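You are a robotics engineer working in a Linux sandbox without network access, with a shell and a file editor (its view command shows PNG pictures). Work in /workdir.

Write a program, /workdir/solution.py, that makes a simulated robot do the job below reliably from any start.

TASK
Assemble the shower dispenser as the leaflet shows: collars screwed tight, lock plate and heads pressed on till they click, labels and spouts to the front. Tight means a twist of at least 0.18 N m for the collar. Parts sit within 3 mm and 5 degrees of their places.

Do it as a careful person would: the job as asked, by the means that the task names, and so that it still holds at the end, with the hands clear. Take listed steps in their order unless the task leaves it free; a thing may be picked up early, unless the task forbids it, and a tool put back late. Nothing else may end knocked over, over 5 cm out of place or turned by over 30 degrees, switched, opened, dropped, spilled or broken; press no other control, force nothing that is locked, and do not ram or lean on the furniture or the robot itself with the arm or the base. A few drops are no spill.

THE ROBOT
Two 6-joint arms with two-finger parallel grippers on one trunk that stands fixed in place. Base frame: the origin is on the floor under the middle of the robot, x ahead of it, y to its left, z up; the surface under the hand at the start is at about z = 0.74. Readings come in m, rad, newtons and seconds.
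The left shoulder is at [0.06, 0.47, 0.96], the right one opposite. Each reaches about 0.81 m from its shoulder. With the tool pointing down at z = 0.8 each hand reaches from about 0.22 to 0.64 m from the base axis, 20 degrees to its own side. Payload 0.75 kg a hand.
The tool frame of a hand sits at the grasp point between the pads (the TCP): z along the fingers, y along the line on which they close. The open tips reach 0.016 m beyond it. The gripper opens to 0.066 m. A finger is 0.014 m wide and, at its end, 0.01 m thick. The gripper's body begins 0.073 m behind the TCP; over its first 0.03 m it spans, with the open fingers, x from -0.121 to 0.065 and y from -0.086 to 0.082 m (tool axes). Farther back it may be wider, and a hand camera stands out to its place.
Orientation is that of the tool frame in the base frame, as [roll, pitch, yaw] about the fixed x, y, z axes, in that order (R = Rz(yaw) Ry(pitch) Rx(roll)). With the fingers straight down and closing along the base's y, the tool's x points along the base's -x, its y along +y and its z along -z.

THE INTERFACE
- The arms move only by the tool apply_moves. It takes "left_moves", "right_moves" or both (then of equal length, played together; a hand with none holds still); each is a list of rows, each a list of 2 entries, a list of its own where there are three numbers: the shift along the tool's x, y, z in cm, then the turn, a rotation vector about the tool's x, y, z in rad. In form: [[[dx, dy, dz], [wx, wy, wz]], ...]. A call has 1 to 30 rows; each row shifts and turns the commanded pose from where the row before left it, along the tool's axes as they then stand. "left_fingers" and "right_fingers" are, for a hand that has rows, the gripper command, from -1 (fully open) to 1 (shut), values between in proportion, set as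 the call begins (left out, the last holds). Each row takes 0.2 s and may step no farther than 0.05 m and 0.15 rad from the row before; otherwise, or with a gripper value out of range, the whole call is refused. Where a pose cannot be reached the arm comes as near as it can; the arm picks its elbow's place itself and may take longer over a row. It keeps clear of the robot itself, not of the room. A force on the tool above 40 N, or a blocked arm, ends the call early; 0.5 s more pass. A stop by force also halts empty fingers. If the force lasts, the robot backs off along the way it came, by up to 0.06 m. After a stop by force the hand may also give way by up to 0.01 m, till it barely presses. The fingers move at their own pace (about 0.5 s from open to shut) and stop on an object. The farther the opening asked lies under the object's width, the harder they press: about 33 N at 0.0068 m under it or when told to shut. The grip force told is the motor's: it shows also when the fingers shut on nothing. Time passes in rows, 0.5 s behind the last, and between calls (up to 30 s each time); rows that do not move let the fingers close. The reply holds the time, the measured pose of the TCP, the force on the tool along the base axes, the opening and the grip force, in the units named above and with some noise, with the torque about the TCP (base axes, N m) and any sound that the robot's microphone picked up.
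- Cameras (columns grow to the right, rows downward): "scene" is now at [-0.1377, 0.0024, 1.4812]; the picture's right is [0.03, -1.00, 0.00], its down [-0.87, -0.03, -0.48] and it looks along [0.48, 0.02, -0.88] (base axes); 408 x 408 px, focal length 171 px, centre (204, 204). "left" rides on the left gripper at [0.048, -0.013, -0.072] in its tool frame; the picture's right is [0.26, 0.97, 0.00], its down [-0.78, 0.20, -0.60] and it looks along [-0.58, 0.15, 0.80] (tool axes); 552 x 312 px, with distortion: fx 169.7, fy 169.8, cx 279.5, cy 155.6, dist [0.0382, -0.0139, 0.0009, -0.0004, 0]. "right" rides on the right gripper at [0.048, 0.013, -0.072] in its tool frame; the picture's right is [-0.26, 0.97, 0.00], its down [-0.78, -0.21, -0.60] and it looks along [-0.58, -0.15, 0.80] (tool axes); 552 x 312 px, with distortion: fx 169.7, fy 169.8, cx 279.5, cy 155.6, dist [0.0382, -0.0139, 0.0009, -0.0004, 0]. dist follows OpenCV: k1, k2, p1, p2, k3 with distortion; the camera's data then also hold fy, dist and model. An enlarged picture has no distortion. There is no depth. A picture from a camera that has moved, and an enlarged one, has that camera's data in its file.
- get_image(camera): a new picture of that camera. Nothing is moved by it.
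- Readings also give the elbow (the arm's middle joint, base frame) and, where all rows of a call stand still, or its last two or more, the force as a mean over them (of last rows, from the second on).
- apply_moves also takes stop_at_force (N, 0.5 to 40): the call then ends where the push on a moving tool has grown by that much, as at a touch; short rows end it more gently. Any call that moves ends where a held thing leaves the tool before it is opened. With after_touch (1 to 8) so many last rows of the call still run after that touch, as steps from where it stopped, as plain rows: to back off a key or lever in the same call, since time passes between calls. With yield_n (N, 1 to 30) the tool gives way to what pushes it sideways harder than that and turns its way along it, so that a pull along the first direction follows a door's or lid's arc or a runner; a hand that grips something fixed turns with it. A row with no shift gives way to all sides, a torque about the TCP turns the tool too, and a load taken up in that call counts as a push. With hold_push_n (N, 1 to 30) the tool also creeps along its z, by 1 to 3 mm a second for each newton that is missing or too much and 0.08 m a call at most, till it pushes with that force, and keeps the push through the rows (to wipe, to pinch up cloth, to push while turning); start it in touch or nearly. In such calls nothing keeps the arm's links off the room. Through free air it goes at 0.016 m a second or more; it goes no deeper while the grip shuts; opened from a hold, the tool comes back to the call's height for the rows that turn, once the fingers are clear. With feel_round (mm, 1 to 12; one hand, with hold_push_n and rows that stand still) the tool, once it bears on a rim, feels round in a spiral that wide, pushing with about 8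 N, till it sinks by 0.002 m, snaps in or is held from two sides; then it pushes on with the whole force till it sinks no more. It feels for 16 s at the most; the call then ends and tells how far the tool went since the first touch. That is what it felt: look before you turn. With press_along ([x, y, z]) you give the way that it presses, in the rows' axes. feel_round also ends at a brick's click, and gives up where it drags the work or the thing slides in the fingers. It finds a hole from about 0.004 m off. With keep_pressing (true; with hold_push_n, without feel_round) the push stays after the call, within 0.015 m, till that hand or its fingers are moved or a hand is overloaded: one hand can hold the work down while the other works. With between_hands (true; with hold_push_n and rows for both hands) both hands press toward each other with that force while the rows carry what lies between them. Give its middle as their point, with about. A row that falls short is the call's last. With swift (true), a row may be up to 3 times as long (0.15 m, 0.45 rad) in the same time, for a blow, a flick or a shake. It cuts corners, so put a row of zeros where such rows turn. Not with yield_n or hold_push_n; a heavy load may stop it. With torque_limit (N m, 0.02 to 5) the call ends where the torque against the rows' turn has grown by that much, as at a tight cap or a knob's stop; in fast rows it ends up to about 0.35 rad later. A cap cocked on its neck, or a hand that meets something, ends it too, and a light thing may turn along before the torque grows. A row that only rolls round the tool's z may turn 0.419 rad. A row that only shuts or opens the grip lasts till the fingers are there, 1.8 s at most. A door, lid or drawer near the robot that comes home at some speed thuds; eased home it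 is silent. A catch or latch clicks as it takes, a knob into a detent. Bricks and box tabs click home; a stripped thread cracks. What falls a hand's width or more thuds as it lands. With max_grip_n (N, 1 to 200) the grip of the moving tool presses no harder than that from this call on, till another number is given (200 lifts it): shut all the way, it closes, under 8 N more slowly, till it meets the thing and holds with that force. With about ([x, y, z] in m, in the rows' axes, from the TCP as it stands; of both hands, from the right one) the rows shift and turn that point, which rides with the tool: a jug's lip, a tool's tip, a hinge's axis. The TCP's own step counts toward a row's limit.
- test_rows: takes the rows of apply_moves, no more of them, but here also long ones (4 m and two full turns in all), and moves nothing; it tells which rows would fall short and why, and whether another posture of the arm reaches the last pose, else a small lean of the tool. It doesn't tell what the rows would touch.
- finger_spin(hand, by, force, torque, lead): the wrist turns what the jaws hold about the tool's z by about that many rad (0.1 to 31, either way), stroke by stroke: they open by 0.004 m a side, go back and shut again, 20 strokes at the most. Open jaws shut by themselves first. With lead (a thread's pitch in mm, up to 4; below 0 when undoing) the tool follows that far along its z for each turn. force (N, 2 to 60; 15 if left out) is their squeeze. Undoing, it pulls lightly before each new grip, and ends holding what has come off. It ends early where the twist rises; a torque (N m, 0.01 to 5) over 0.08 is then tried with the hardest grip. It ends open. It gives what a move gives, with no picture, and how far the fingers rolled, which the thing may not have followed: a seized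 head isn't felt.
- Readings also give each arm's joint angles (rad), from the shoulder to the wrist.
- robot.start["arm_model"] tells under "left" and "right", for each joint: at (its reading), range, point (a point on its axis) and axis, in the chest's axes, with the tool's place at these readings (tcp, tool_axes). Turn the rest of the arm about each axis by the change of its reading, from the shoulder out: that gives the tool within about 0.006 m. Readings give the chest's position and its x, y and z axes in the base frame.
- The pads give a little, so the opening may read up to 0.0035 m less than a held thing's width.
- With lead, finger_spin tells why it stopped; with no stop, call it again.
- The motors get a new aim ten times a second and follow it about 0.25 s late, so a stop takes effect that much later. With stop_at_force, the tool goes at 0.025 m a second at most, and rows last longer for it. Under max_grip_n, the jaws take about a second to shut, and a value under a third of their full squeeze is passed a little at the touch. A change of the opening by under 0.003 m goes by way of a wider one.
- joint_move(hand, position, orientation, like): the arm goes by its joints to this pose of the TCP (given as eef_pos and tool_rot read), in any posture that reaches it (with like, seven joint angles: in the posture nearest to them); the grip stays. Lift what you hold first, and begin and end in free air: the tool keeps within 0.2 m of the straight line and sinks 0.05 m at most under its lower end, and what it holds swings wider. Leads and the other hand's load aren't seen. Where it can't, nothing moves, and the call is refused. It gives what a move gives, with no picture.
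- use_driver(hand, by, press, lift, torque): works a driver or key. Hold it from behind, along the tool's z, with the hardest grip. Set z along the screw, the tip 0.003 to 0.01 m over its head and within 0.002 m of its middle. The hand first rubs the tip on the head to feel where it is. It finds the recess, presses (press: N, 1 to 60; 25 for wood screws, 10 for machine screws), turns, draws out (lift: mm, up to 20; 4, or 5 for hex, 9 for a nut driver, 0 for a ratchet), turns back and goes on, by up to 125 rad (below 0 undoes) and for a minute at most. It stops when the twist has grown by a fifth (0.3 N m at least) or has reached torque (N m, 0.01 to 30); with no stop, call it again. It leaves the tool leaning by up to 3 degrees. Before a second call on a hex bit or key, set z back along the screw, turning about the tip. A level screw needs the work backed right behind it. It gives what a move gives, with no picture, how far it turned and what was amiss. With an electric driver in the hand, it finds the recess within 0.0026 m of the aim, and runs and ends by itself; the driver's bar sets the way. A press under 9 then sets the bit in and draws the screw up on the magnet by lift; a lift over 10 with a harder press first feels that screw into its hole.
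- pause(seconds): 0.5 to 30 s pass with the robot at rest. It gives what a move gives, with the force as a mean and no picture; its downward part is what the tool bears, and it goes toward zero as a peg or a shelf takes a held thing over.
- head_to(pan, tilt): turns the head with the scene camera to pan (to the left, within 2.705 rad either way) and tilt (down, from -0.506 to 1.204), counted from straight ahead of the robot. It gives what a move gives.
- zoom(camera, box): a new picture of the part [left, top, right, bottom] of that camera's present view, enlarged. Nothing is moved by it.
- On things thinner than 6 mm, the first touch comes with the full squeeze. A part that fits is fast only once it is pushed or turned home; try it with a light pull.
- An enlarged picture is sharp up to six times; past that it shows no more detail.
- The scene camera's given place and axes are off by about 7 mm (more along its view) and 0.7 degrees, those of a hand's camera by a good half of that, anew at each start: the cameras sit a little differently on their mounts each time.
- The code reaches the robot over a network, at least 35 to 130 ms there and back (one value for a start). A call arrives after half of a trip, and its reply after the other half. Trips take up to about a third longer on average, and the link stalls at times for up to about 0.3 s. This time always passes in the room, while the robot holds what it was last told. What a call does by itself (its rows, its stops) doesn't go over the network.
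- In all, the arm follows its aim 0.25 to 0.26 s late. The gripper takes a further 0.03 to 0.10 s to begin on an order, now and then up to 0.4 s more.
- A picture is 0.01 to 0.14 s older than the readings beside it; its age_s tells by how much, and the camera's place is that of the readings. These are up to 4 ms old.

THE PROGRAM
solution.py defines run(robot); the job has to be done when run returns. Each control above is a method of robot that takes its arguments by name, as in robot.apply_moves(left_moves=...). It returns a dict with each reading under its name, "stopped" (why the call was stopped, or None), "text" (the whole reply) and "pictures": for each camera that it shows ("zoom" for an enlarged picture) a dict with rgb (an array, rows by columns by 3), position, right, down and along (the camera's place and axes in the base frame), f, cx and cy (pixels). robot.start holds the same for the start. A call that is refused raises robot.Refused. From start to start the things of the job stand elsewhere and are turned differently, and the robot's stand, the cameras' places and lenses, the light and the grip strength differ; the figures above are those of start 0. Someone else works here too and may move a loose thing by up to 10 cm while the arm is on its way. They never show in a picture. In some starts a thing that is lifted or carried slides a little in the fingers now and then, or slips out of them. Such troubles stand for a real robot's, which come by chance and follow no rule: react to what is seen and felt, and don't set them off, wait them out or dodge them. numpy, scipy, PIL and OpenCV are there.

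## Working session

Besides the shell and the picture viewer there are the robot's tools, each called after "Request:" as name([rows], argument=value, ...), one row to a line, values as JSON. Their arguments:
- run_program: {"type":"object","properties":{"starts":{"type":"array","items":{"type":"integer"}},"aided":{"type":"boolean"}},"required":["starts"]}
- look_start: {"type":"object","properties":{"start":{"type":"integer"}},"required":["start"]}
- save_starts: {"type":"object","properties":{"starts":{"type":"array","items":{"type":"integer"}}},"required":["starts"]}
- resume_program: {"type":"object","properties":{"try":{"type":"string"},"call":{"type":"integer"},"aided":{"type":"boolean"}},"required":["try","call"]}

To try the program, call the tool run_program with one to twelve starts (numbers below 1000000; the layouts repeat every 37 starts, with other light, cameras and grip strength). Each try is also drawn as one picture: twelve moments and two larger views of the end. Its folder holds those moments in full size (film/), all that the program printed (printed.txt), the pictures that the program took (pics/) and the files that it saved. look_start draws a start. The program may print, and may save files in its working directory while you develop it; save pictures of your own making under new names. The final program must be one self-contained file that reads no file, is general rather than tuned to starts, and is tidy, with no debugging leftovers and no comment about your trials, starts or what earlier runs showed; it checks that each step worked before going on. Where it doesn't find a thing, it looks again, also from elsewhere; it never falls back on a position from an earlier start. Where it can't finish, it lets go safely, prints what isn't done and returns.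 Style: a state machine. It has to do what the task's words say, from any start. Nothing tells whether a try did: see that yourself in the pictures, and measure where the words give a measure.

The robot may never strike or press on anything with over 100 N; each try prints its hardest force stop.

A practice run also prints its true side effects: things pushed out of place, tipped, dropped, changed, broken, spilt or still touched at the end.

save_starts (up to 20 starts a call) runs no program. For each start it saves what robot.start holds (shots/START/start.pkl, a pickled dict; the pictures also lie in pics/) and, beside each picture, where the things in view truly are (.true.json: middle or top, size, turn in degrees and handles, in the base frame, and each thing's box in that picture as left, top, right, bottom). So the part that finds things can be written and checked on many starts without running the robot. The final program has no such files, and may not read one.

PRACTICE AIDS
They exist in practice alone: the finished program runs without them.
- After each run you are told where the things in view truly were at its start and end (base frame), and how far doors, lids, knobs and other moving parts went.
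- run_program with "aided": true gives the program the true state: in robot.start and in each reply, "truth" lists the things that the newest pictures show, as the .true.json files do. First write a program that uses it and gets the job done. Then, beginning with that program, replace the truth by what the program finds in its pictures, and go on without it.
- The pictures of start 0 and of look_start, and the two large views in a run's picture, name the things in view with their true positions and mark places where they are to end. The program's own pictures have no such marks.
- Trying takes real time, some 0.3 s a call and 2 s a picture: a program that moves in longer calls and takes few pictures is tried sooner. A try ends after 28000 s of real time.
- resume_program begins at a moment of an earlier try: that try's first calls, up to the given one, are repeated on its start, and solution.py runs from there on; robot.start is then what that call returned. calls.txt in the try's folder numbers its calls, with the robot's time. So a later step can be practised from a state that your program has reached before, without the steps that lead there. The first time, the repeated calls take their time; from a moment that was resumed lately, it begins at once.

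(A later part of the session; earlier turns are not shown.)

```bash
cd /workdir; cat src/e_models.py src/f_things.py
```

```text
# ---------------------------------------------------------------- what things look like (mm)
# The board's frame has its origin on the board under the bracket's middle; the dispenser's front faces -x.

BOARD = vec(-85, -390, 225, 390)
TABLE_Z = -10
POCKETS = {'green': 64, 'blue': 0, 'orange': -64}
POST_Y, POST_TOP = 108, 101
FLOOR, RIM, NECK_TOP = 8, 31.8, 106
RACK_X, RACK_YS, RACK_TOP = 170, (180, 240, 300), 94
PEG_X, PEG_YS, PEG_TOP = 160, (-215, -275, -335), 12
PLATE_REST = (165, -30, 14)


def board_shape():
    s = Shape(2.5)
    x0, y0, x1, y1 = BOARD + vec(6, 6, -6, -6)
    s.loop([(x0, y0, 0), (x1, y0, 0), (x1, y1, 0), (x0, y1, 0)])
    s.box((*BOARD[:2], TABLE_Z), (*BOARD[2:], -2), edges='')
    s.box((RACK_X - 25, 145.5, RACK_TOP - 7.3), (RACK_X + 25, 334.5, RACK_TOP), edges='tb')
    for y in (145.5, 327.3):
        s.box((RACK_X - 25, y, 0), (RACK_X + 25, y + 7.2, RACK_TOP - 7.3), edges='v')
    for y in (-100, 40):
        s.box((130, y - 5, 0), (200, y + 5, PLATE_REST[2]), edges='tv')
    for y in PEG_YS:
        s.drum(PEG_X, y, 8.6, 0, PEG_TOP, edges='tv')
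        s.drum(PEG_X, y, 3.5, PEG_TOP, 20, edges='')
    return s


def bracket_shape():
    s = Shape(2.0)
    s.box((-34.1, -119.3, 0), (34.1, 119.3, 7.8), edges='t')
    s.box((-28.5, -93.5, FLOOR), (28.5, 93.5, RIM), edges='tv')
    for y in POCKETS.values():
        s.loop([(-26, y - 26, RIM), (26, y - 26, RIM), (26, y + 26, RIM), (-26, y + 26, RIM)])
    for y in (-POST_Y, POST_Y):
        s.drum(0, y, 5.8, FLOOR, POST_TOP, edges='tv')
        s.drum(0, y, 2.9, POST_TOP, 108, edges='v')
        s.drum(0, y, 2.9, 108, 112, top=1.3, edges='tv')
    return s


def shelf_shape():
    """The robot's own base plate, in the base frame."""
    s = Shape(6.0)
    s.line((177, -450, 835), (177, 450, 835))
    s.box((-100, -750, 790), (177, 750, 835), edges='')
    return s


def leaflet_shape():
    s = Shape(5.0)
    foot, slope = vec(-96, 0, 0), vec(134, 0, 265)
    front = unit(np.cross(slope, Y))
    for share in (0, 0.47, 0.9, 1):
        s.line(foot + share * slope - 205 * Y, foot + share * slope + 205 * Y, front, front)
    for y in (-210, -100, 0, 100, 210):
        s.line(foot + y * Y, foot + 0.9 * slope + y * Y, front, front)
    s.solid([corner + y * Y for corner in (foot, foot + slope, -foot) for y in (-210, 210)])
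    return s


def bottle_shape():
    s = Shape(2.0)
    s.box((-25, -25, 0), (25, 25, 92), radius=3.9)
    s.drum(0, 0, 12, 92, NECK_TOP, edges='tv')
    s.ring(0, 0, NECK_TOP, 8.4, out=-1)
    return s


def pump_shape():
    s = Shape(1.0)
    s.drum(0, 0, 11.5, 0, 1.9, edges='tb')
    s.drum(0, 0, 5.95, 1.9, 19, edges='tv')
    s.drum(0, 0, 3.8, 19, 30.1, edges='tv')
    s.drum(0, 0, 3.8, 30.1, 32, edges='t', top=2.7)
    s.drum(0, 0, 7.5, -26.5, 0, edges='bv')
    s.drum(0, 0, 2.5, -88, -26.5, edges='bv')
    return s


def collar_shape():
    s = Shape(1.0)
    s.drum(0, 0, 15.95, 0, 16)
    s.ring(0, 0, 13, 15.95)
    s.ring(0, 0, 16, 6.7, out=-1)
    return s


def plate_shape():
    s = Shape(1.5)
    s.box((-23, -119, 0), (23, 119, 5))
    for y, r in [(y, 17.15) for y in POCKETS.values()] + [(-POST_Y, 3.3), (POST_Y, 3.3)]:
        s.ring(0, y, 5, r, out=-1)
    return s


def head_shape():
    s = Shape(1.0)
    s.drum(0, 0, 12, 9, 21, radius=1.4)
    s.drum(0, 0, 7.9, 0, 9, edges='bv')
    s.box((-40, -4, 13.4), (-10, 4, 19.7), radius=0.8)
    return s


def finger_shape(side):
    """In the tool's axes, from the plane of the finger's pad."""
    s = Shape(1.0)
    inner, back, flank = -side * Y, unit(vec(0, 50 * side, 16.1)), unit(vec(50, 0, 12.1))
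    for k in (-1, 1):
        s.line((5.55 * k, 0.42 * side, 16), (14.73 * k, 3.0 * side, -25), inner, flank * (k, 1, 1))
        s.line((5.55 * k, 1.85 * side, 16), (14.73 * k, 18.1 * side, -25), back, flank * (k, 1, 1))
        s.line((0, 1.6 * side, -2.75), (5.36 * k, 3.0 * side, -25), inner, inner)
    s.line((-5.55, 0.42 * side, 16), (5.55, 0.42 * side, 16), inner, Z)
    sections = ((5.55, 0.42, 1.85, 16), (16.7, 3.6, 21.7, -34), (30, 3.6, 50, -75))
    for pair in (sections[:2], sections[1:]):
        s.solid([(k * x, side * y, z) for x, *ys, z in pair for y in ys for k in (-1, 1)])
    return s
# ---------------------------------------------------------------- the loose parts, and how to find one in pictures


def ramp(value, low, high):
    return np.clip((value - low) / (high - low), 0, 1)


def tint(view, colour):
    """How much each pixel has one of the parts' colours, judged against the colour of the board's mat."""
    if colour not in view.maps:
        r, g, b = np.moveaxis(np.log(view.smooth + 6) - np.log(view.mat + 6).astype(np.float32), 2, 0)
        pale = ramp(np.hypot(r - g - 0.15, b - g + 0.1), 0.4, 0.25)
        view.maps[colour] = {
            'green': lambda: ramp(2 * g - r - b, 0.25, 0.6) * ramp(g - r, 0.05, 0.2),
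            'blue': lambda: ramp(b - r, 0.4, 0.65) * ramp(b - g, 0.1, 0.25),
            'orange': lambda: ramp(r - b, 0.9, 1.25) * ramp(r, -0.3, 0.1) * ramp(r - g, 0.95, 0.8),
            'white': lambda: ramp(r + g + b, 0.3, 1.2) * pale,
            'black': lambda: ramp(r + g + b, -0.3, -1.3) * pale}[colour]().astype(np.float32)
    return view.maps[colour]


def tinted_edges(view, colour, blur):
    if (colour, blur) not in view.maps:
        own = cv2.GaussianBlur(grain(tint(view, colour), 0.12), (0, 0), blur) * max(1.0, blur / 1.5)
        view.maps[colour, blur] = 0.6 * view.edges(blur) + 0.4 * own
    return view.maps[colour, blur]


def ground(P):
    """The height of the board or the table under each point."""
    (x0, y0, x1, y1), x, y = BOARD * MM, P[..., 0], P[..., 1]
    return np.where((x > x0) & (x < x1) & (y > y0) & (y < y1), 0, TABLE_Z * MM)


def around(radius, heights, count=6, phase=0.0):
    angles = phase + np.arange(count) * 2 * np.pi / count
    return np.array([(radius * np.cos(a), radius * np.sin(a), z) for z in heights for a in angles]) * MM


class Kind:
    """A kind of part. Its core is a few points that show its colour; rests are the ways it can lie (turns about
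    its x and y in degrees), stands those in which it can be set down; homes are the holders it may be in; it
    looks the same after a turn by its period."""

    def __init__(self, name, shape, core, rests, stands, period, homes=()):
        self.name, self.shape, self.core, self.period = name, shape, core, period
        self.rests, self.stands = (frame(turn(np.array([(a, b, 0) for a, b in turns]) * DEG)) for turns in (rests, stands))
        self.homes = [shift(*vec(*place) * MM) for place in homes]
        corners = shape.corners()
        self.hull = corners[ConvexHull(corners).vertices]
        self.skin = np.vstack([self.hull[::len(self.hull) // 16 + 1], shape.table[::len(shape.table) // 40, :3]])
        self.bounds = np.array([corners.min(0), corners.max(0)])
        self.middle = self.bounds.mean(0)
        self.radius = length(corners - self.middle).max()

    def grounded(self, poses):
        P = carry(poses, self.hull)
        return shift(z=(ground(P) - P[..., 2]).max(-1)) @ poses

    def centre(self, poses):
        return poses[..., :3, :3] @ self.middle + poses[..., :3, 3]

    def turned(self, poses, rotvecs):
        """Poses turned about the part's middle."""
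        return nudged(poses @ shift(*self.middle), np.concatenate([0 * rotvecs, rotvecs], -1)) @ shift(*-self.middle)


BOTTLE = Kind('bottle', bottle_shape(), np.vstack([around(28, (7, 85), 4, np.pi / 4), around(9, (99,), 3)]),
              [(0, 0)] * 3 + [(90, 0)] * 3 + [(a, b) for a in (15, 35, 50, 65, 78) for b in (-15, 0, 15)],
              [(0, 0), (90, 0), (-90, 0), (0, 90), (0, -90)], np.pi / 2)
PUMP = Kind('pump', pump_shape(), np.vstack([around(7, (1,), 4), around(0, (-20, -8, 10, 16, 26), 1)]),
            [(96, 0), (83, 0), (60, 0), (40, 0)], [(96, 0)], 0, [(RACK_X, y, RACK_TOP) for y in RACK_YS])
COLLAR = Kind('collar', collar_shape(), around(12, (14,), 8),
              [(0, 0)] * 3 + [(180, 0), (90, 0), (25, 0)], [(0, 0), (90, 0)], 0)
PLATE = Kind('plate', plate_shape(), np.array([(x, y, 4) for x in (-15, 15) for y in (-110, -90, -32, 32, 90, 110)]) * MM,
             [(0, 0), (0, 0), (4, 0), (9, 0), (0, 18)], [(0, 0)], np.pi, [PLATE_REST])
HEAD = Kind('head', head_shape(), np.vstack([around(8, (16,), 5), np.array([(x, 0, 17) for x in (-18, -26, -34)]) * MM]),
            [(0, 0), (0, 0), (0, -21), (0, -21), (20, -10), (-20, -10), (0, 30), (60, 0), (-60, 0), (100, 0), (-100, 0),
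             (180, 0)], [(0, -10)], 2 * np.pi, [(PEG_X, y, PEG_TOP) for y in PEG_YS])


class Thing(Body):
    def __init__(self, kind, colour):
        super().__init__(kind.shape)
        self.kind, self.colour = kind, colour
        self.name = colour + ' ' + kind.name if kind is BOTTLE else kind.name
        self.found = self.sure = False
        self.seat = None
        self.doubt = spread(20, 20, 20, 20, 20, 20)
        self.credit = 0.0
        self.faces = np.zeros(4)
        self.mishaps = {}

    @property
    def centre(self):
        return self.kind.centre(self.pose)

    @property
    def held(self):
        return self.parent is not None and self.seat is None

    def labelled(self):
        """Whether it is known which side has the label, if any; the part's axes are turned to have it in front."""
        if self.kind is not BOTTLE:
            return True
        k = self.faces.argmax()
        others = np.delete(self.faces, k)
        if (self.faces[k] > 0 and others.max() <= 0) or (self.faces[k] >= 0 and others.max() < 0):
            self.local, self.faces = self.local @ spin(Z, k * np.pi / 2), np.roll(self.faces, -k)
            return True
        return False


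class Clues:
    """What one view tells of a part within some distance of a point: how far off the known bodies are at each
    pixel, where the part's colour stands out, and the rays through those pixels that no known body accounts for."""

    def __init__(self, view, thing, blockers, near, within):
        self.view, self.thing = view, thing
        self.eye = view.camera.pose[:3, 3]
        v, u = np.mgrid[1:view.rgb.shape[0]:3, 1:view.rgb.shape[1]:3]
        rays = view.rays(np.c_[u.ravel(), v.ravel()])
        far = ranges(blockers, self.eye, rays).reshape(u.shape).astype(np.float32)
        self.far = cv2.erode(far, np.ones((3, 3))) + 8 * MM
        way = (self.eye[2] - 10 * MM) / np.maximum(-rays[:, 2], 0.05)
        close = length((self.eye + rays * way[:, None] - near)[:, :2]) < within
        colour = tint(view, thing.colour)[v, u]
        size = thing.kind.radius * view.f[0] / length(self.eye - near) / 3
        self.colour = np.clip(1.4 * (colour - 0.9 * cv2.GaussianBlur(colour, (0, 0), min(size, 30))), 0, 1)
        self.rays = rays[close & (self.far.ravel() > way) & (self.colour.ravel() > 0.35)]
        self.some = RANDOM.permutation(self.rays)[:30].astype(np.float32)

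    def shown(self, Q):
        uv = self.view.pixels(Q)
        return uv, self.view.holds(uv) & (length(Q) < sample(self.far, (uv - 1) / 3))

    def guesses(self, count):
        """Resting poses that put some point of the part's core on one of the rays."""
        kind = self.thing.kind
        rays = RANDOM.choice(self.rays, count)
        rest = spin(Z, RANDOM.uniform(-np.pi, np.pi, count)) @ RANDOM.choice(kind.rests, count)
        anchor = (rest[:, :3, :3] @ RANDOM.choice(kind.core, count)[..., None])[..., 0]
        height = anchor[:, 2] - (rest[:, 2, :3] @ kind.hull.T).min(1)
        spots = np.zeros((count, 3))
        for _ in range(2):
            spots = self.eye + rays * ((height + ground(spots) - self.eye[2]) / np.minimum(rays[:, 2], -0.05))[:, None]
        return kind.grounded(frame(p=spots - anchor) @ rest)

    def colouring(self, local):
        """How far the part has its colour at each pose (in the camera's axes); a bottle also has to cover the rays."""
        kind = self.thing.kind
        uv, shown = self.shown(carry(local, kind.core.astype(np.float32)))
        merit = 0.35 * dot(sample(self.colour, (uv - 1) / 3), shown) / (shown.sum(1) + 1.5)
        if kind is BOTTLE:
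            rays = np.moveaxis(self.some @ self.view.camera.pose[:3, :3] @ local[:, :3, :3], 2, 0) + 1e-9
            low, high = ((bound - inv(local)[:, :3, 3]).T[..., None] / rays for bound in kind.bounds)
            merit += 0.4 * np.sum(np.minimum(low, high).max(0) < np.maximum(low, high).min(0), 1) / (len(self.some) + 1)
        return merit

    def edging(self, local, blur):
        """How well the picture's edges run along the part's at each pose."""
        shape, view = self.thing.shape, self.view
        P, T, facing = shape.outline(inv(local)[:, :3, 3], np.linspace(0, len(shape.table) - 1, 90).astype(int))
        uv, shown = self.shown(carry(local, P))
        ways = doubled(view.pixels(carry(local, P + 0.5 * MM * T)) - uv)
        pixels = blur * view.f[0] / np.median(length(local[:, :3, 3]))
        edges = tinted_edges(view, self.thing.colour, float(np.clip(round(2 * pixels) / 2, 1, 6)))
        shown &= facing
        return dot(dot(sample(edges, uv), ways), shown) / (0.7 * shown.sum(1) + 0.3 * facing.sum(1) + 3)


def likeness(clues, poses, blur=None):
    """A quick measure of how well each of many poses fits the pictures: by colour, and with a blur (m) by edges."""
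    total, weights = np.zeros((2, len(poses)))
    for clue in clues:
        local = (inv(clue.view.camera.pose) @ poses).astype(np.float32)
        middle = clue.thing.kind.centre(local)
        weight = clue.view.holds(clue.view.pixels(middle), 10) * clue.view.f[0] / length(middle)
        some = np.flatnonzero(weight)
        if len(some):
            total[some] += weight[some] * (clue.colouring(local[some]) + (clue.edging(local[some], blur) if blur else 0))
        weights += weight
    return total / (weights + 0.05 * weights.max() + 1e-9)


def refine(thing, views, blockers, covariance, search=False):
    """Fits a part to the pictures from its present pose, and tells how well they bear it out (0 to 1)."""
    start, blockers = thing.local, blockers + [thing]
    if search:
        seek(views, [thing], blockers, thing, covariance)
    thing.doubt = fit(views, [thing], blockers, {thing: (start, covariance)})[thing]
    return credit(thing, views, blockers)


def credit(thing, views, blockers):
    others = [body for body in blockers if body is not thing]
    share, count = support(views, [thing], others + [thing])
    whole = sum(trace.count for trace in trace_all(views, [thing], [thing]))
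    core = carry(thing.pose, thing.kind.core)
    colour = np.concatenate([sample(tint(view, thing.colour), view.project(core[view.sees(core, others)])) for view in views])
    return share * (0.7 + 0.3 * ramp(colour.sum() / (len(colour) + 0.5), 0.1, 0.6)) * min(1, 2.2 * count / (whole + 20)) ** 0.5


def intrudes(kind, poses, bodies):
    """Whether a part at each pose would reach into one of the bodies."""
    points = carry(poses, np.vstack([kind.core, kind.middle]))
    inside = np.zeros(len(poses), bool)
    for body in bodies:
        inside |= body.shape.outside(carry(inv(body.pose), points)).min(1) < -1.0 * MM
    return inside


def hunt(thing, views, blockers, near, within):
    """Seeks a part lying loose within some distance of a point. Gives some poses, each with its credit."""
    kind = thing.kind
    clues = [Clues(view, thing, blockers, near, within) for view in views]
    most = max(len(clue.rays) for clue in clues)
    if most < 2:
        return []
    clues = [clue for clue in clues if len(clue.rays) > 0.1 * most]
    poses = np.concatenate([clue.guesses(int(5000 * len(clue.rays) / most)) for clue in clues])
    poses = poses[np.argsort(-likeness(clues, poses) - 0.12 * RANDOM.random(len(poses)))[:2000]]

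    def vary(poses):
        steps = RANDOM.standard_normal((len(poses), 6)) * size
        steps[:, 3:] *= 1.2 / kind.radius
        steps[:, 3:5] *= RANDOM.random((len(poses), 1)) < 0.4
        return kind.grounded(frame(p=steps[:, :3]) @ kind.turned(poses, steps[:, 3:]))

    for size, keep in ((5, 80), (3.5, 50), (2.5, 30), (1.8, 20), (1.2, 14), (0.8, 10)):
        size *= np.sqrt(kind.radius / 0.06) * MM
        poses = poses[~intrudes(kind, poses, blockers)]
        if not len(poses):
            return []
        poses = climb(lambda trials: likeness(clues, trials, 0.6 * size), poses, vary, keep, 20)
    results, tried, before = [], [], (thing.local, thing.doubt)
    for pose in poses[np.argsort(-likeness(clues, poses, 0.6 * size))]:
        if len(tried) < 4 and not any(apart(kind, pose, other) < 2 * MM for other in tried):
            tried.append(pose)
            thing.local = pose
            merit = refine(thing, showing(views, thing.centre), blockers, spread(4, 4, 1, 3, 3, 6))
            results.append((merit * (1 - 0.6 * intrudes(kind, thing.local[None], blockers)[0]), thing.local))
    thing.local, thing.doubt = before
    return results


def showing(views, point):
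    return [view for view in views if view.holds(view.project(point), -20)] or views[:1]


def aligned(kind, pose, like):
    """Of the poses in which a part looks the same, the one nearest to another."""
    R = pose[:3, :3].T @ like[:3, :3]
    angle = np.arctan2(R[1, 0] - R[0, 1], R[0, 0] + R[1, 1])
    return pose @ spin(Z, angle - wrap(angle, kind.period) if kind.period else angle)


def apart(kind, A, B):
    """How far a part's farthest corner lies between two poses."""
    return length(carry(aligned(kind, A, B), kind.hull) - carry(B, kind.hull)).max()


def on_holder(thing, views, blockers, home):
    """The credit and the pose of a part if it is in a holder, turned as fits best."""
    before, views = (thing.local, thing.doubt), showing(views, home[:3, 3])
    if thing.kind is HEAD:
        poses = home @ spin(Z, np.arange(0, 360, 5) * DEG)
        clues = [Clues(view, thing, blockers, home[:3, 3], 0.1) for view in views]
        home = poses[likeness(clues, poses, 1.2 * MM).argmax()]
    thing.local = home
    result = refine(thing, views, blockers, spread(1, 1, 0.5, 1, 1, 3), search=True), thing.local
    thing.local, thing.doubt = before
    return result
```

```bash
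cd /workdir; cat src/g_world.py src/h_plan.py
```

```text
# ---------------------------------------------------------------- what is known of the table, kept up by looking

GOOD, FAIR = 0.55, 0.42
MAT_POINTS = np.array([(x, y, 0) for x in range(-70, 211, 14) for y in range(-370, 371, 14)]) * MM
LABEL_POINTS = np.array([(-25, y, z) for y in (-12, -4, 4, 12) for z in (42, 51, 64, 73)]) * MM
PLAIN_POINTS = np.array([(-25, y, z) for y in (-12, -4, 4, 12) for z in (12, 19, 26, 86)]) * MM


class Trouble(Exception):
    """A step did not work out."""


class Seat:
    """A place for a part, at a point (mm) of the bracket or of the part in the seat under it. The way in is straight
    down, with a halt to look and aim at each of the stations: a height over the seat, and the level of the part
    that has to be centred there. A part that is yet to be fastened rests up to so much higher."""

    def __init__(self, bracket, name, kind, under, point, stations, rest=0):
        self.bracket, self.name, self.kind, self.under = bracket, name, kind, under
        self.point, self.stations, self.rest = vec(*point) * MM, np.array(stations) * MM, rest * MM
        self.part, self.done = None, False

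    @property
    def on(self):
        return self.under.part if self.under else self.bracket

    @property
    def pose(self):
        return frame(p=carry(self.on.pose, self.point)) @ spin(Z, heading(self.bracket.pose))

    def fill(self, thing):
        thing.attach(self.on)
        self.part, thing.seat, self.done = thing, self, not self.rest

    def empty(self):
        self.part.attach(None)
        self.part.seat = None
        self.part, self.done = None, False

    def misfit(self, thing):
        """How far a part is beside the seat, how far above it, and by how much it is turned."""
        away = offset(self.pose, thing.pose if thing.kind is BOTTLE else aligned(thing.kind, thing.pose, self.pose))
        return length(away[:2]), away[2], length(away[3:])


def leaflet_steps(bracket):
    """The seats, step by step."""
    bottles = [Seat(bracket, colour + ' bottle', BOTTLE, None, (0, y, FLOOR), [(48, 0), (28, 0)]) for colour, y in POCKETS.items()]
    pumps = [Seat(bracket, 'pump in the ' + under.name, PUMP, under, (0, 0, NECK_TOP), [(104, -88), (32, -26)]) for under in bottles]
    collars = [Seat(bracket, 'collar on the ' + under.name, COLLAR, under, (0, 0, 96), [(50, 16), (21, 16)], 11) for under in bottles]
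    plate = Seat(bracket, 'lock plate', PLATE, None, (0, 0, POST_TOP), [(58, 0), (24, 0)], 6)
    heads = [Seat(bracket, 'head on the ' + under.name, HEAD, under, (0, 0, 20), [(42, 0), (16, 0)], 8) for under in pumps]
    return [bottles, pumps, collars, [plate], heads]


class World:
    def __init__(self, robot):
        self.robot = robot
        self.arms = [Arm(robot, 'left'), Arm(robot, 'right')]
        self.scene_camera = Body()
        self.board, self.bracket = Body(board_shape()), Body(bracket_shape())
        self.bracket.doubt = spread(0.5, 0.5, 0.01, 0.01, 0.01, 0.2)
        self.shelf, self.leaflet = Body(shelf_shape()), Body(leaflet_shape())
        self.things = ([Thing(BOTTLE, colour) for colour in POCKETS] + [Thing(PLATE, 'black')]
                       + [Thing(kind, colour) for kind, colour in ((PUMP, 'white'), (COLLAR, 'white'), (HEAD, 'black'))
                          for _ in POCKETS])
        self.steps = leaflet_steps(self.bracket)
        self.mats = {}

    def bodies(self, but=None):
        return [self.board, self.bracket, self.shelf, self.leaflet] + [t for t in self.things if t.found and t is not but]

    def picture(self, name, camera, whole=None, points=None):
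        """A camera's whole picture, or the part of it around some points, enlarged."""
        if whole is None:
            return View(self.robot.get_image(camera=name)['pictures'][name], camera)
        uv = np.clip(whole.project(points), 0, whole.size)
        size = whole.size * np.clip(((uv.max(0) - uv.min(0)) / whole.size).max(), 1 / 6, 0.6)
        corner = np.clip((uv.max(0) + uv.min(0) - size) / 2, 0, whole.size - size)
        box = [int(v) for v in np.round(np.r_[corner, corner + size])]
        return View(self.robot.zoom(camera=name, box=box)['pictures']['zoom'], camera)

    def weigh_light(self, name, views, blockers):
        points = MAT_POINTS[views[0].sees(MAT_POINTS, blockers)]
        if len(points) > 25:
            self.mats[name] = np.median(sample(views[0].smooth, views[0].project(points)), 0)
        for view in views:
            view.mat = self.mats.get(name, self.mats['scene'])

    # ------------------------------------------------------------ through the scene camera

    def find_board(self):
        """Sets the board's frame: where the scene camera and the arms stand in it."""
        fixed, camera = [self.board, self.bracket], self.scene_camera
        whole = self.picture('scene', camera)
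        camera.local = whole.told
        view = self.picture('scene', camera, whole, np.array([(0.15, -0.5, 0.75), (0.15, 0.55, 0.75), (0.8, 0, 0.75)]))
        x, y = np.mgrid[0.15:0.6:0.006, -0.25:0.3:0.006].reshape(2, -1)
        _, board = max((scan(view, [body.shape for body in fixed], shift(x, y, 0.75) @ spin(Z, yaw * DEG), 2.0)
                        for yaw in (0, -4, 4, -8, 8)), key=lambda result: result[0])
        camera.local = inv(board) @ whole.told
        seek([view], fixed, fixed, camera, spread(8, 8, 8, 0.7, 0.7, 1.2))
        fit([view], fixed, fixed, {camera: (camera.local, spread(10, 10, 10, 1, 1, 1))})
        base = frame(p=camera.local[:3, 3]) @ spin(Z, heading(camera.local @ inv(whole.told))) @ frame(p=-whole.told[:3, 3])
        self.shelf.local = base
        self.leaflet.local = shift(0.42, 0, TABLE_Z * MM)
        for arm in self.arms:
            arm.mount = base @ arm.shoulder
            arm.locate(arm.told)
        fit([view], [self.shelf], [], {self.shelf: (base, spread(8, 1, 1, 0.1, 0.1, 0.7))}, (5, 5, 4, 2, 1))
        return support([view], fixed, fixed + [self.shelf])[0] > 0.5

    def find_leaflet(self):
        view, = self.scene_views([(280, -380, 520, 380, 280)])
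        x, y = np.mgrid[0.3:0.56:0.005, -0.3:0.3:0.005].reshape(2, -1)
        _, pose = max((scan(view, [self.leaflet.shape], shift(x, y, TABLE_Z * MM) @ spin(Z, yaw * DEG), 2.0)
                       for yaw in range(-24, 25, 3)), key=lambda result: result[0])
        self.leaflet.local = pose
        fit([view], [self.leaflet], [], {self.leaflet: (pose, spread(4, 4, 0.2, 0.05, 0.05, 2))})

    def scene_views(self, patches):
        """The whole picture and an enlarged one for each patch (x0, y0, x1, y1, height in mm)."""
        camera = self.scene_camera
        whole = self.picture('scene', camera)
        views = [self.picture('scene', camera, whole, MM * np.array([(x, y, z) for x in (x0, x1) for y in (y0, y1) for z in (0, top)]))
                 for x0, y0, x1, y1, top in patches]
        fit(views, [self.board, self.bracket], self.bodies(), {camera: (camera.local, spread(3, 3, 3, 0.3, 0.3, 0.3))})
        self.weigh_light('scene', [whole] + views, self.bodies())
        return views

    def survey(self):
        """Finds everything that is not yet in its place."""
        views = self.scene_views([(x0, y0, x0 + 240, y0 + 290, 70) for x0 in (-110, 120) for y0 in (-420, -140, 140)])
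        loose = [t for t in self.things if t.parent is None]
        for thing in loose:
            if thing.found and credit(thing, views, self.bodies()) < 0.7 * min(thing.credit, GOOD):
                thing.found = thing.sure = False
        for thing in loose:
            if not thing.found:
                self.find(thing, views, vec(0.15, 0, 0), 0.65)
                thing.sure = thing.credit > 0.7 and lean(thing.pose) < 3 * DEG
        self.read_labels(views)

    # ------------------------------------------------------------ through either camera

    def find(self, thing, views, near, within, rival=None):
        """Seeks a part afresh, on its holders and lying loose. A rival pose has to be beaten."""
        blockers = self.bodies(but=thing) + [f for arm in self.arms if views[0].camera is arm.camera for f in arm.fingers]
        results = [rival] if rival else []
        for home in thing.kind.homes:
            if length(home[:3, 3] - near) < within + 0.1 and not any(
                    t.kind is thing.kind and length(t.pose[:3, 3] - home[:3, 3]) < 10 * MM for t in self.things if t in blockers):
                merit, pose = on_holder(thing, views, blockers, home)
                results.append((merit + 0.05 * (merit > FAIR), pose))
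        if not results or max(merit for merit, _ in results) < 0.7 or rival:
            results += hunt(thing, views, blockers, near, within)
        thing.credit, pose = max(results, key=lambda result: result[0], default=(0, thing.local))
        pose = aligned(thing.kind, pose, thing.local)
        if apart(thing.kind, pose, thing.local) > 8 * MM:
            thing.faces[:] = 0
        thing.found, thing.local = thing.credit > 0.25, pose
        thing.doubt = spread(2, 2, 2, 2, 2, 2)

    def read_labels(self, views, more=()):
        """Counts for each side of each bottle what speaks for the label being on it."""
        blockers = self.bodies() + list(more)
        for bottle, view, k in product([t for t in self.things if t.kind is BOTTLE and t.found and t.sure], views, range(4)):
            face = bottle.pose @ spin(Z, k * np.pi / 2)
            sight = view.camera.pose[:3, 3] - carry(face, LABEL_POINTS.mean(0))
            facing = unit(sight) @ -face[:3, 0]
            if facing < 0.22 or facing * view.f[0] / length(sight) < 200:
                continue
            label, plain = (view.project(P[view.sees(P, blockers)]) for P in (carry(face, LABEL_POINTS), carry(face, PLAIN_POINTS)))
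            if len(label) >= 5:
                colour = sample(tint(view, bottle.colour), label)
                if np.median(colour) > 0.6:
                    bottle.faces[k] -= 1
                elif colour.max() < 0.05 and np.sum(sample(tint(view, bottle.colour), plain) > 0.7) > max(2, 0.7 * len(plain)):
                    bottle.faces[k] += 1

    # ------------------------------------------------------------ through a hand's camera

    def calibrate(self, arm):
        """Finds how the camera sits on the hand, from where it sees the open fingers."""
        whole = self.picture(arm.side, arm.camera)
        arm.camera.local = nominal = inv(arm.told) @ whole.told
        points = carry(arm.tool.pose, np.array([(0, -48, 5), (0, 48, 5)]) * MM)
        views = [whole, self.picture(arm.side, arm.camera, whole, points)]
        fingers = [Body(finger.shape, finger.local, arm.tool) for finger in arm.fingers]
        covariance = spread(4, 4, 4, 0.25, 0.25, 0.25)
        seek(views[:1], fingers, fingers, arm.camera, covariance)
        seek(views[1:], fingers, fingers, arm.camera, covariance / 25)
        fit(views, fingers, fingers, {arm.camera: (nominal, covariance)})
        arm.calibrated = support(views[1:], fingers, fingers)[0] > 0.7
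        return arm.calibrated

    def look(self, arm, focus=(), points=None):
        """Takes a whole and an enlarged picture, and fits the tool's pose and the parts in focus to them.
        Gives the views, or None where the picture does not fit the board."""
        whole = self.picture(arm.side, arm.camera)
        arm.read_camera(whole.told)
        tool, blockers = arm.tool, self.bodies() + arm.fingers
        expected, doubt = tool.local, arm.drift.doubt(arm.q) + spread(0.7, 0.7, 0.7, 0.3, 0.3, 0.3)
        marks = [self.board, self.bracket] + [t for t in self.things if t.found and t.sure and not t.held]
        for wider in (1, 6):
            tool.local = expected
            seek([whole], marks, blockers, tool, wider * doubt)
            share, count = support([whole], [self.board, self.bracket], blockers)
            if share > 0.4:
                break
        if points is None and focus:
            points = carry(focus[0].pose, focus[0].kind.hull)
        views = [whole]
        if points is not None:
            views.append(self.picture(arm.side, arm.camera, whole, np.vstack([points + 9 * MM * way for way in np.vstack([np.eye(3), -np.eye(3)])])))
        self.weigh_light(arm.side, views, blockers)
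        priors = {t: (t.local, t.doubt + spread(0.3, 0.3, 0.3, 0.3, 0.3, 0.3)) for t in marks[2:]}
        for thing in focus:
            priors[thing] = thing.local, (spread(1.5, 0.7, 1.5, 1, 2.5, 1) if thing.parent is tool
                                          else thing.doubt + spread(1, 1, 1, 1, 1, 1))
            seek(views[-1:], [thing], blockers, thing, priors[thing][1])
        priors[self.bracket] = self.bracket.local, self.bracket.doubt + spread(0.3, 0.3, 0.01, 0.01, 0.01, 0.15)
        priors[tool] = expected, 4 * doubt
        bodies = marks + [t for t in focus if t not in marks]
        doubts = fit(views, bodies, blockers, priors)
        share, count = support([whole], [self.board, self.bracket], blockers)
        if share < 0.4 and count > 40:
            for body, (pose, _) in priors.items():
                body.local = pose
            return None
        for thing in priors:
            if thing is not tool:
                thing.doubt = doubts[thing]
        arm.drift.learn(arm.q, offset(forward(arm.q)[0], inv(arm.mount) @ tool.local), doubts[tool])
        arm.locate(arm.told)
        for thing in focus:
            thing.credit = credit(thing, views[-1:], blockers)
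        self.read_labels(views[-1:], arm.fingers)
        return views
# ---------------------------------------------------------------- where there is room for a hand, and ways to get there


def hand_points():
    """Points on the gripper's skin (mm), each with the way it moves as the fingers open."""
    rows = []
    for z, side in product((16, 9, 1, -9, -21, -34, -53, -73), (-1, 1)):
        half, thick = (np.interp(z, (-75, -34, 16), sizes) for sizes in ((30, 16.7, 6.5), (50, 22, 8)))
        rows += [(x, side * y, z, side) for x, y in ((-half, 1), (half, 1), (-half, thick), (0, thick), (half, thick))]
    bulk = [*product((-38, -13, 13, 38), np.linspace(-86, 86, 9), (-73,)),
            *product((-38, 38), np.linspace(-86, 86, 5), (-100, -125)), *product((0,), (-86, 86), (-100, -125)),
            *product((45, 65), (-30, 0, 30), (-65, -90)), *product((-62, -83, -104, -125), (-22, 22), (-92,)),
            *product((-125,), (-22, 22), (-120, -148, -175)), *(around(45, (-150, -185, -220, -245), 8) / MM)]
    table = np.array(rows + [(*point, 0) for point in bulk])
    return table[:, :3] * MM, table[:, 3]


HAND_POINTS, HAND_SIDES = hand_points()
NEVER = 1e3


def tightness(gaps, least, ample):
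    """Nothing where the smallest gap is ample (mm), 1 where it is the least allowed, and beyond that NEVER."""
    lack = (ample - gaps.min(-1) / MM) / (ample - least)
    return np.where(lack > 1, NEVER, np.maximum(lack, 0) ** 2)


class Room:
    """The solids that stand in the way."""

    def __init__(self, bodies):
        self.solids = []
        for body in bodies:
            pose, pad = body.pose, 0 if getattr(body, 'sure', True) else 5 * MM
            for solid in body.shape.solids:
                corners, normals = carry(pose, solid.corners), solid.planes[:, :3] @ pose[:3, :3].T
                if corners[:, 2].max() > 1 * MM:
                    planes = np.c_[normals, solid.planes[:, 3] - normals @ pose[:3, 3] - pad].astype(np.float32)
                    self.solids.append((corners.min(0), corners.max(0), planes))

    def gaps(self, P, most=35 * MM, dip=0.0):
        """How far each point is from the solids and from the ground, which counts as lower by the dip."""
        flat = np.ascontiguousarray(P.reshape(-1, 3).T, np.float32)
        gaps = np.minimum(flat[2] - ground(flat.T) + dip, most)
        for low, high, planes in self.solids:
            near = np.flatnonzero((flat[1] > low[1] - most) & (flat[1] < high[1] + most) & (flat[2] < high[2] + most))
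            near = near[np.abs(flat[0, near] - (low[0] + high[0]) / 2) < (high[0] - low[0]) / 2 + most]
            gaps[near] = np.minimum(gaps[near], (planes[:, :3] @ flat[:, near] + planes[:, 3:]).max(0))
        return gaps.reshape(P.shape[:-1])

    def hand_gaps(self, arm, tools, q, widths):
        """The gaps at the fingers, and at the rest of the hand and the forearm."""
        finger = HAND_SIDES != 0
        local = HAND_POINTS[finger] + np.multiply.outer(np.multiply.outer(widths, HAND_SIDES[finger] / 2), Y)
        elbow, wrist = np.moveaxis(carry(arm.mount, forward(q)[1][:, 2:4]), 1, 0)
        forearm = elbow[:, None] + np.linspace(0, 1, 7)[:, None] * (wrist - elbow)[:, None]
        return (self.gaps(carry(tools, local), dip=8 * MM),
                np.c_[self.gaps(carry(tools, HAND_POINTS[~finger])), self.gaps(forearm, 80 * MM) - 45 * MM])

    def strain(self, arm, tools, widths):
        """What speaks against each of many poses of the tool: its reach, its tilt and how close things are."""
        shape, tools = tools.shape[:-2], tools.reshape(-1, 4, 4)
        widths = np.broadcast_to(widths, shape).ravel()
        costs, tilt = np.full(len(tools), NEVER), np.pi - lean(tools)
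        hopeful = np.flatnonzero((tilt < 100 * DEG) & (backward(inv(arm.mount) @ tools)[1] > -0.2))
        for chunk in np.array_split(hopeful, len(hopeful) // 3000 + 1):
            q, play = arm.posture(tools[chunk], 1)
            chunk, q, play = chunk[play > 0.1], q[play > 0.1], play[play > 0.1]
            fingers, bulk = self.hand_gaps(arm, tools[chunk], q, widths[chunk])
            costs[chunk] = (np.maximum((0.5 - play) / 0.35, 0) ** 2 + (tilt[chunk] / (55 * DEG)) ** 2
                            + 1.5 * tightness(fingers, 1.5, 9) + 1.5 * tightness(bulk, 6, 28))
        return costs.reshape(shape)

    def route(self, arm, goal, load=None):
        """Postures that lead to a goal posture over all that is in the way, or None."""
        def raised(q, height, pull):
            pose = arm.pose(q)
            inward = unit((arm.mount[:3, 3] - pose[:3, 3]) * (1, 1, 0))
            q, play = arm.posture(frame(p=max(height - pose[2, 3], 0) * Z + pull * inward) @ pose, 1)
            return q if play > 0.02 else None

        def gaps_along(path):
            tools = arm.pose(path)
            parts = list(self.hand_gaps(arm, tools, path, np.full(len(path), arm.width)))
            if load is not None:
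                parts.append(self.gaps(carry(tools @ load.local, load.kind.skin)))
            return np.min([part.min(1) for part in parts], 0)

        best, least = None, NEVER
        ends = gaps_along(np.array([arm.q, goal]))
        for height, pull in product((0, 0.12, 0.16, 0.2, 0.24, 0.29, 0.35, 0.42), (0, 0.04, 0.1)):
            vias = [raised(q, height, pull) for q in (arm.q, goal)]
            if any(via is None for via in vias):
                continue
            knots, path = [arm.q, *vias, goal], []
            for a, b in zip(knots, knots[1:]):
                n = int(np.abs(b - a) @ vec(0.6, 0.6, 0.45, 0.2, 0.25, 0.12) / 0.015) + 1
                path.append(a + (b - a) * np.arange(1, n + 1)[:, None] / n)
            path = np.vstack(path)
            gaps, place = gaps_along(path), arm.pose(path)[:, :3, 3]
            aside = [length(place[:, :2] - place[k, :2]) + 0.1 * np.abs(place[:, 2] - place[k, 2]) for k in (0, -1)]
            aside[0] += 0.1 * np.abs(path - arm.q)[:, 3:].max(1)
            aside[1] += 0.1 * np.abs(path - goal)[:, 3:].max(1)
            wanted = np.minimum(np.minimum(ends[0] + 0.5 * aside[0], ends[1] + 0.5 * aside[1]), 30 * MM)
            cost = 0.02 * len(path) + 2 * pull + 400 * max(0, (wanted - gaps).max())
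            if gaps.min() > min(*ends, 8 * MM) - 2 * MM and cost < least:
                best, least = path, cost
        return best


# ---------------------------------------------------------------- grasps, and moves from grasp to release


class Grasps:
    """The ways to hold a kind of part. Each family gives the pinched point (mm), the width there, the turns about
    the part's z and about the closing line (degrees), how far beyond the TCP the point lies, and a cost."""

    def __init__(self, twins, back, *families):
        self.twins = spin(Z, np.arange(twins) * 2 * np.pi / twins)
        self.back = back * MM
        poses, rows = [], []
        for point, width, yaws, tilts, depth, cost in families:
            for yaw, tilt in product(yaws, tilts):
                poses.append(shift(*vec(*point) * MM) @ spin(Z, yaw * DEG) @ frame(DOWN) @ spin(Y, tilt * DEG) @ shift(z=-depth * MM))
                rows.append((width * MM, cost))
        self.poses, (self.widths, self.costs) = np.array(poses), np.array(rows).T
        self.openings = np.minimum(self.widths + 17 * MM, OPEN)


def fan(most, step):
    return np.arange(-most, most + 1, step)


QUARTERS = (0, 90, 180, 270)
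BOTTLE.grasps = Grasps(1, 65, ((0, 0, 70), 50, QUARTERS, fan(90, 10), 0, 0), ((0, 0, 48), 50, QUARTERS, fan(110, 10), 3, 0.5),
                       ((0, 0, 102), 23.8, range(0, 360, 30), fan(30, 15), 7, 1.2))
PUMP.grasps = Grasps(24, 45, ((0, 0, 13), 12, (0,), fan(90, 10), 8, 0))
COLLAR.grasps = Grasps(24, 45, ((0, 0, 11), 32, (0,), (0,), 8, 0), ((0, 0, 11), 32, (0,), fan(90, 10), 8, 0.4))
PLATE.grasps = Grasps(2, 45, ((0, 0, 2.5), 46, (90,), fan(30, 10), 10, 0))
HEAD.grasps = Grasps(1, 45, ((0, 0, 15), 24.6, (0, 180), fan(70, 10), 7, 0),
                     ((0, 0, 15), 24.6, (-40, -20, 20, 40, 140, 160, 200, 220), fan(40, 10), 7, 0.3))


def holding(room, arm, kind, poses, rise):
    """For each pose of a part and each grasp: the cost of coming to it or leaving it, open-handed along the
    fingers and laden straight from above, and the turn of the part that makes it least."""
    grasps = kind.grasps
    tools = poses[:, None, None] @ grasps.twins[:, None] @ grasps.poses
    costs = room.strain(arm, tools, grasps.openings)
    for others, widths in ((tools @ shift(z=-grasps.back / 2), grasps.openings), (tools @ shift(z=-grasps.back), grasps.openings),
                           (shift(z=rise) @ tools, grasps.widths)):
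        live = costs < NEVER
        costs[live] = np.maximum(costs[live], room.strain(arm, others[live], np.broadcast_to(widths, live.shape)[live]))
        turned = backward(inv(arm.mount) @ others[live])[0] - backward(inv(arm.mount) @ tools[live])[0]
        costs[live] += NEVER * (np.abs(turned).max(-1, initial=0) > 1.0)
    return costs.min(1), costs.argmin(1)


class Spot:
    """A place to set a part down on the way."""

    on, rest = None, 0.0

    def __init__(self, pose, stations=((25, 0),)):
        self.pose, self.stations = pose, np.array(stations) * MM


class Move:
    """One part taken by one arm with one grasp to its seat, or to a spot where it is taken afresh."""

    def __init__(self, cost, arm, thing, seat, grasp, taken, placed):
        grasps = thing.kind.grasps
        self.cost, self.arm, self.thing, self.seat = cost, arm, thing, seat
        self.grasp, self.turn = grasps.twins[taken] @ grasps.poses[grasp], grasps.twins[placed] @ inv(grasps.twins[taken])
        self.width, self.opening = grasps.widths[grasp], grasps.openings[grasp]

    def taking(self, short=0.0):
        return self.thing.pose @ self.grasp @ shift(z=-short)

    def placing(self, height):
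        return shift(z=height) @ self.seat.pose @ self.turn @ inv(self.thing.local)


def rise_from(thing):
    """How far a part has to be lifted straight up to come free."""
    held = any(length(thing.pose[:3, 3] - home[:3, 3]) < 10 * MM for home in thing.kind.homes)
    return 100 * MM if thing.kind is PUMP and held else 30 * MM


def landings(seats):
    """The poses in which parts are let go at some seats, and the height from which they come down to these."""
    return np.array([shift(z=seat.rest) @ seat.pose for seat in seats]), seats[0].stations[0, 0] - seats[0].rest


def direct_move(world, thing, seats):
    """The cheapest single move of a part to one of the seats."""
    room, kind, moves = Room(world.bodies(but=thing)), thing.kind, []
    for arm in world.arms:
        (taking,), (twins,) = holding(room, arm, kind, thing.pose[None], rise_from(thing))
        placing, turns = holding(room, arm, kind, *landings(seats))
        costs = taking + placing + kind.grasps.costs + thing.mishaps.get(arm, 0)
        s, g = np.unravel_index(costs.argmin(), costs.shape)
        moves.append(Move(costs[s, g], arm, thing, seats[s], g, twins[g], turns[s, g]))
    return min(moves, key=lambda move: move.cost)


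def free_spots(room, kind, count=7):
    """Places on the board, well apart, with the most room around them."""
    spots = np.array([(x, y, 0) for x in range(-30, 171, 10) for y in range(-330, 331, 10)]) * MM
    space = room.gaps(spots[:, None] + np.outer((5, 30, 60, 90), Z) * MM, 120 * MM, 1.0).min(1)
    chosen = []
    while len(chosen) < count and space.max() > min(kind.radius, 40 * MM) + 5 * MM:
        chosen.append(spots[space.argmax()])
        space[length(spots - chosen[-1]) < 55 * MM] = 0
    return np.array(chosen).reshape(-1, 3)


def staged_move(world, thing, seats):
    """The first of the cheapest two or three moves that take a part to a seat by way of free spots."""
    room, kind, grasps = Room(world.bodies(but=thing)), thing.kind, thing.kind.grasps
    stages = frame(p=free_spots(room, kind))[:, None, None] @ spin(Z, np.arange(0, 360, 20) * DEG)[:, None] @ kind.stands
    stages = kind.grounded(stages.reshape(-1, 4, 4))
    stages = stages[room.gaps(carry(stages, kind.skin), dip=1.0).min(1, initial=1) > 12 * MM]
    if not len(stages):
        return None
    staying, turns = (np.array(part) for part in zip(*[holding(room, arm, kind, stages, 30 * MM) for arm in world.arms]))
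    taking, twins = (np.array(part) for part in zip(*[holding(room, arm, kind, thing.pose[None], rise_from(thing))
                                                      for arm in world.arms]))
    onward = np.array([holding(room, arm, kind, *landings(seats))[0].min(0, keepdims=True) for arm in world.arms])
    for _ in range(2):
        left = (staying + onward + grasps.costs).min((0, 2))[:, None] + 2.0
        onward = np.minimum(onward, (staying + left).min(1, keepdims=True))
    costs = taking + grasps.costs + staying + left + np.reshape([thing.mishaps.get(arm, 0) for arm in world.arms], (2, 1, 1))
    a, s, g = np.unravel_index(costs.argmin(), costs.shape)
    return Move(costs[a, s, g], world.arms[a], thing, Spot(stages[s]), g, twins[a, 0, g], turns[a, s, g])


def viewpoint(world, arms, points, facing=None, shun=()):
    """An arm and a pose of its tool from which its camera sees the points well (and, if given, from a side)."""
    room, middle, options = Room(world.bodies()), points.mean(0), []
    blockers = [body for body in world.bodies() if body.shape.outside(carry(inv(body.pose), middle)) > 3 * MM]
    for arm in arms:
        n = 1500
        turns = spin(Z, RANDOM.uniform(-np.pi, np.pi, n)) @ frame(turn(RANDOM.normal(0, (0.1, 0.25, 0), (n, 3))) @ DOWN)
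        tools = frame(p=middle) @ turns @ shift(RANDOM.uniform(0.03, 0.14, n), 0, -RANDOM.uniform(0.08, 0.2, n))
        eyes = (tools @ arm.camera.local)[:, :3, 3]
        sight = eyes - middle
        costs = room.strain(arm, tools, OPEN) + 4 * length(sight) + 0.1 * np.abs(arm.posture(tools, 1)[0] - arm.q).sum(1)
        if facing is not None:
            costs += np.where(unit(sight) @ facing < 0.3, NEVER, 4 * np.maximum(0.65 - unit(sight) @ facing, 0))
        for eye in shun:
            costs += 3 * np.exp(-(length(eyes - eye) / 0.08) ** 2)
        for k in np.argsort(costs)[:25]:
            if costs[k] < NEVER:
                hidden = np.mean(ranges(blockers, eyes[k], unit(points - eyes[k])) < length(points - eyes[k]))
                fingers = room.hand_gaps(arm, tools[k][None], arm.posture(tools[k][None])[0], vec(OPEN))[0]
                options.append((costs[k] + 6 * hidden + tightness(fingers[0], 12, 30), arm, tools[k]))
    cost, arm, tool = min(options, key=lambda option: option[0], default=(NEVER, None, None))
    return (arm, tool) if cost < 8 else (None, None)
```

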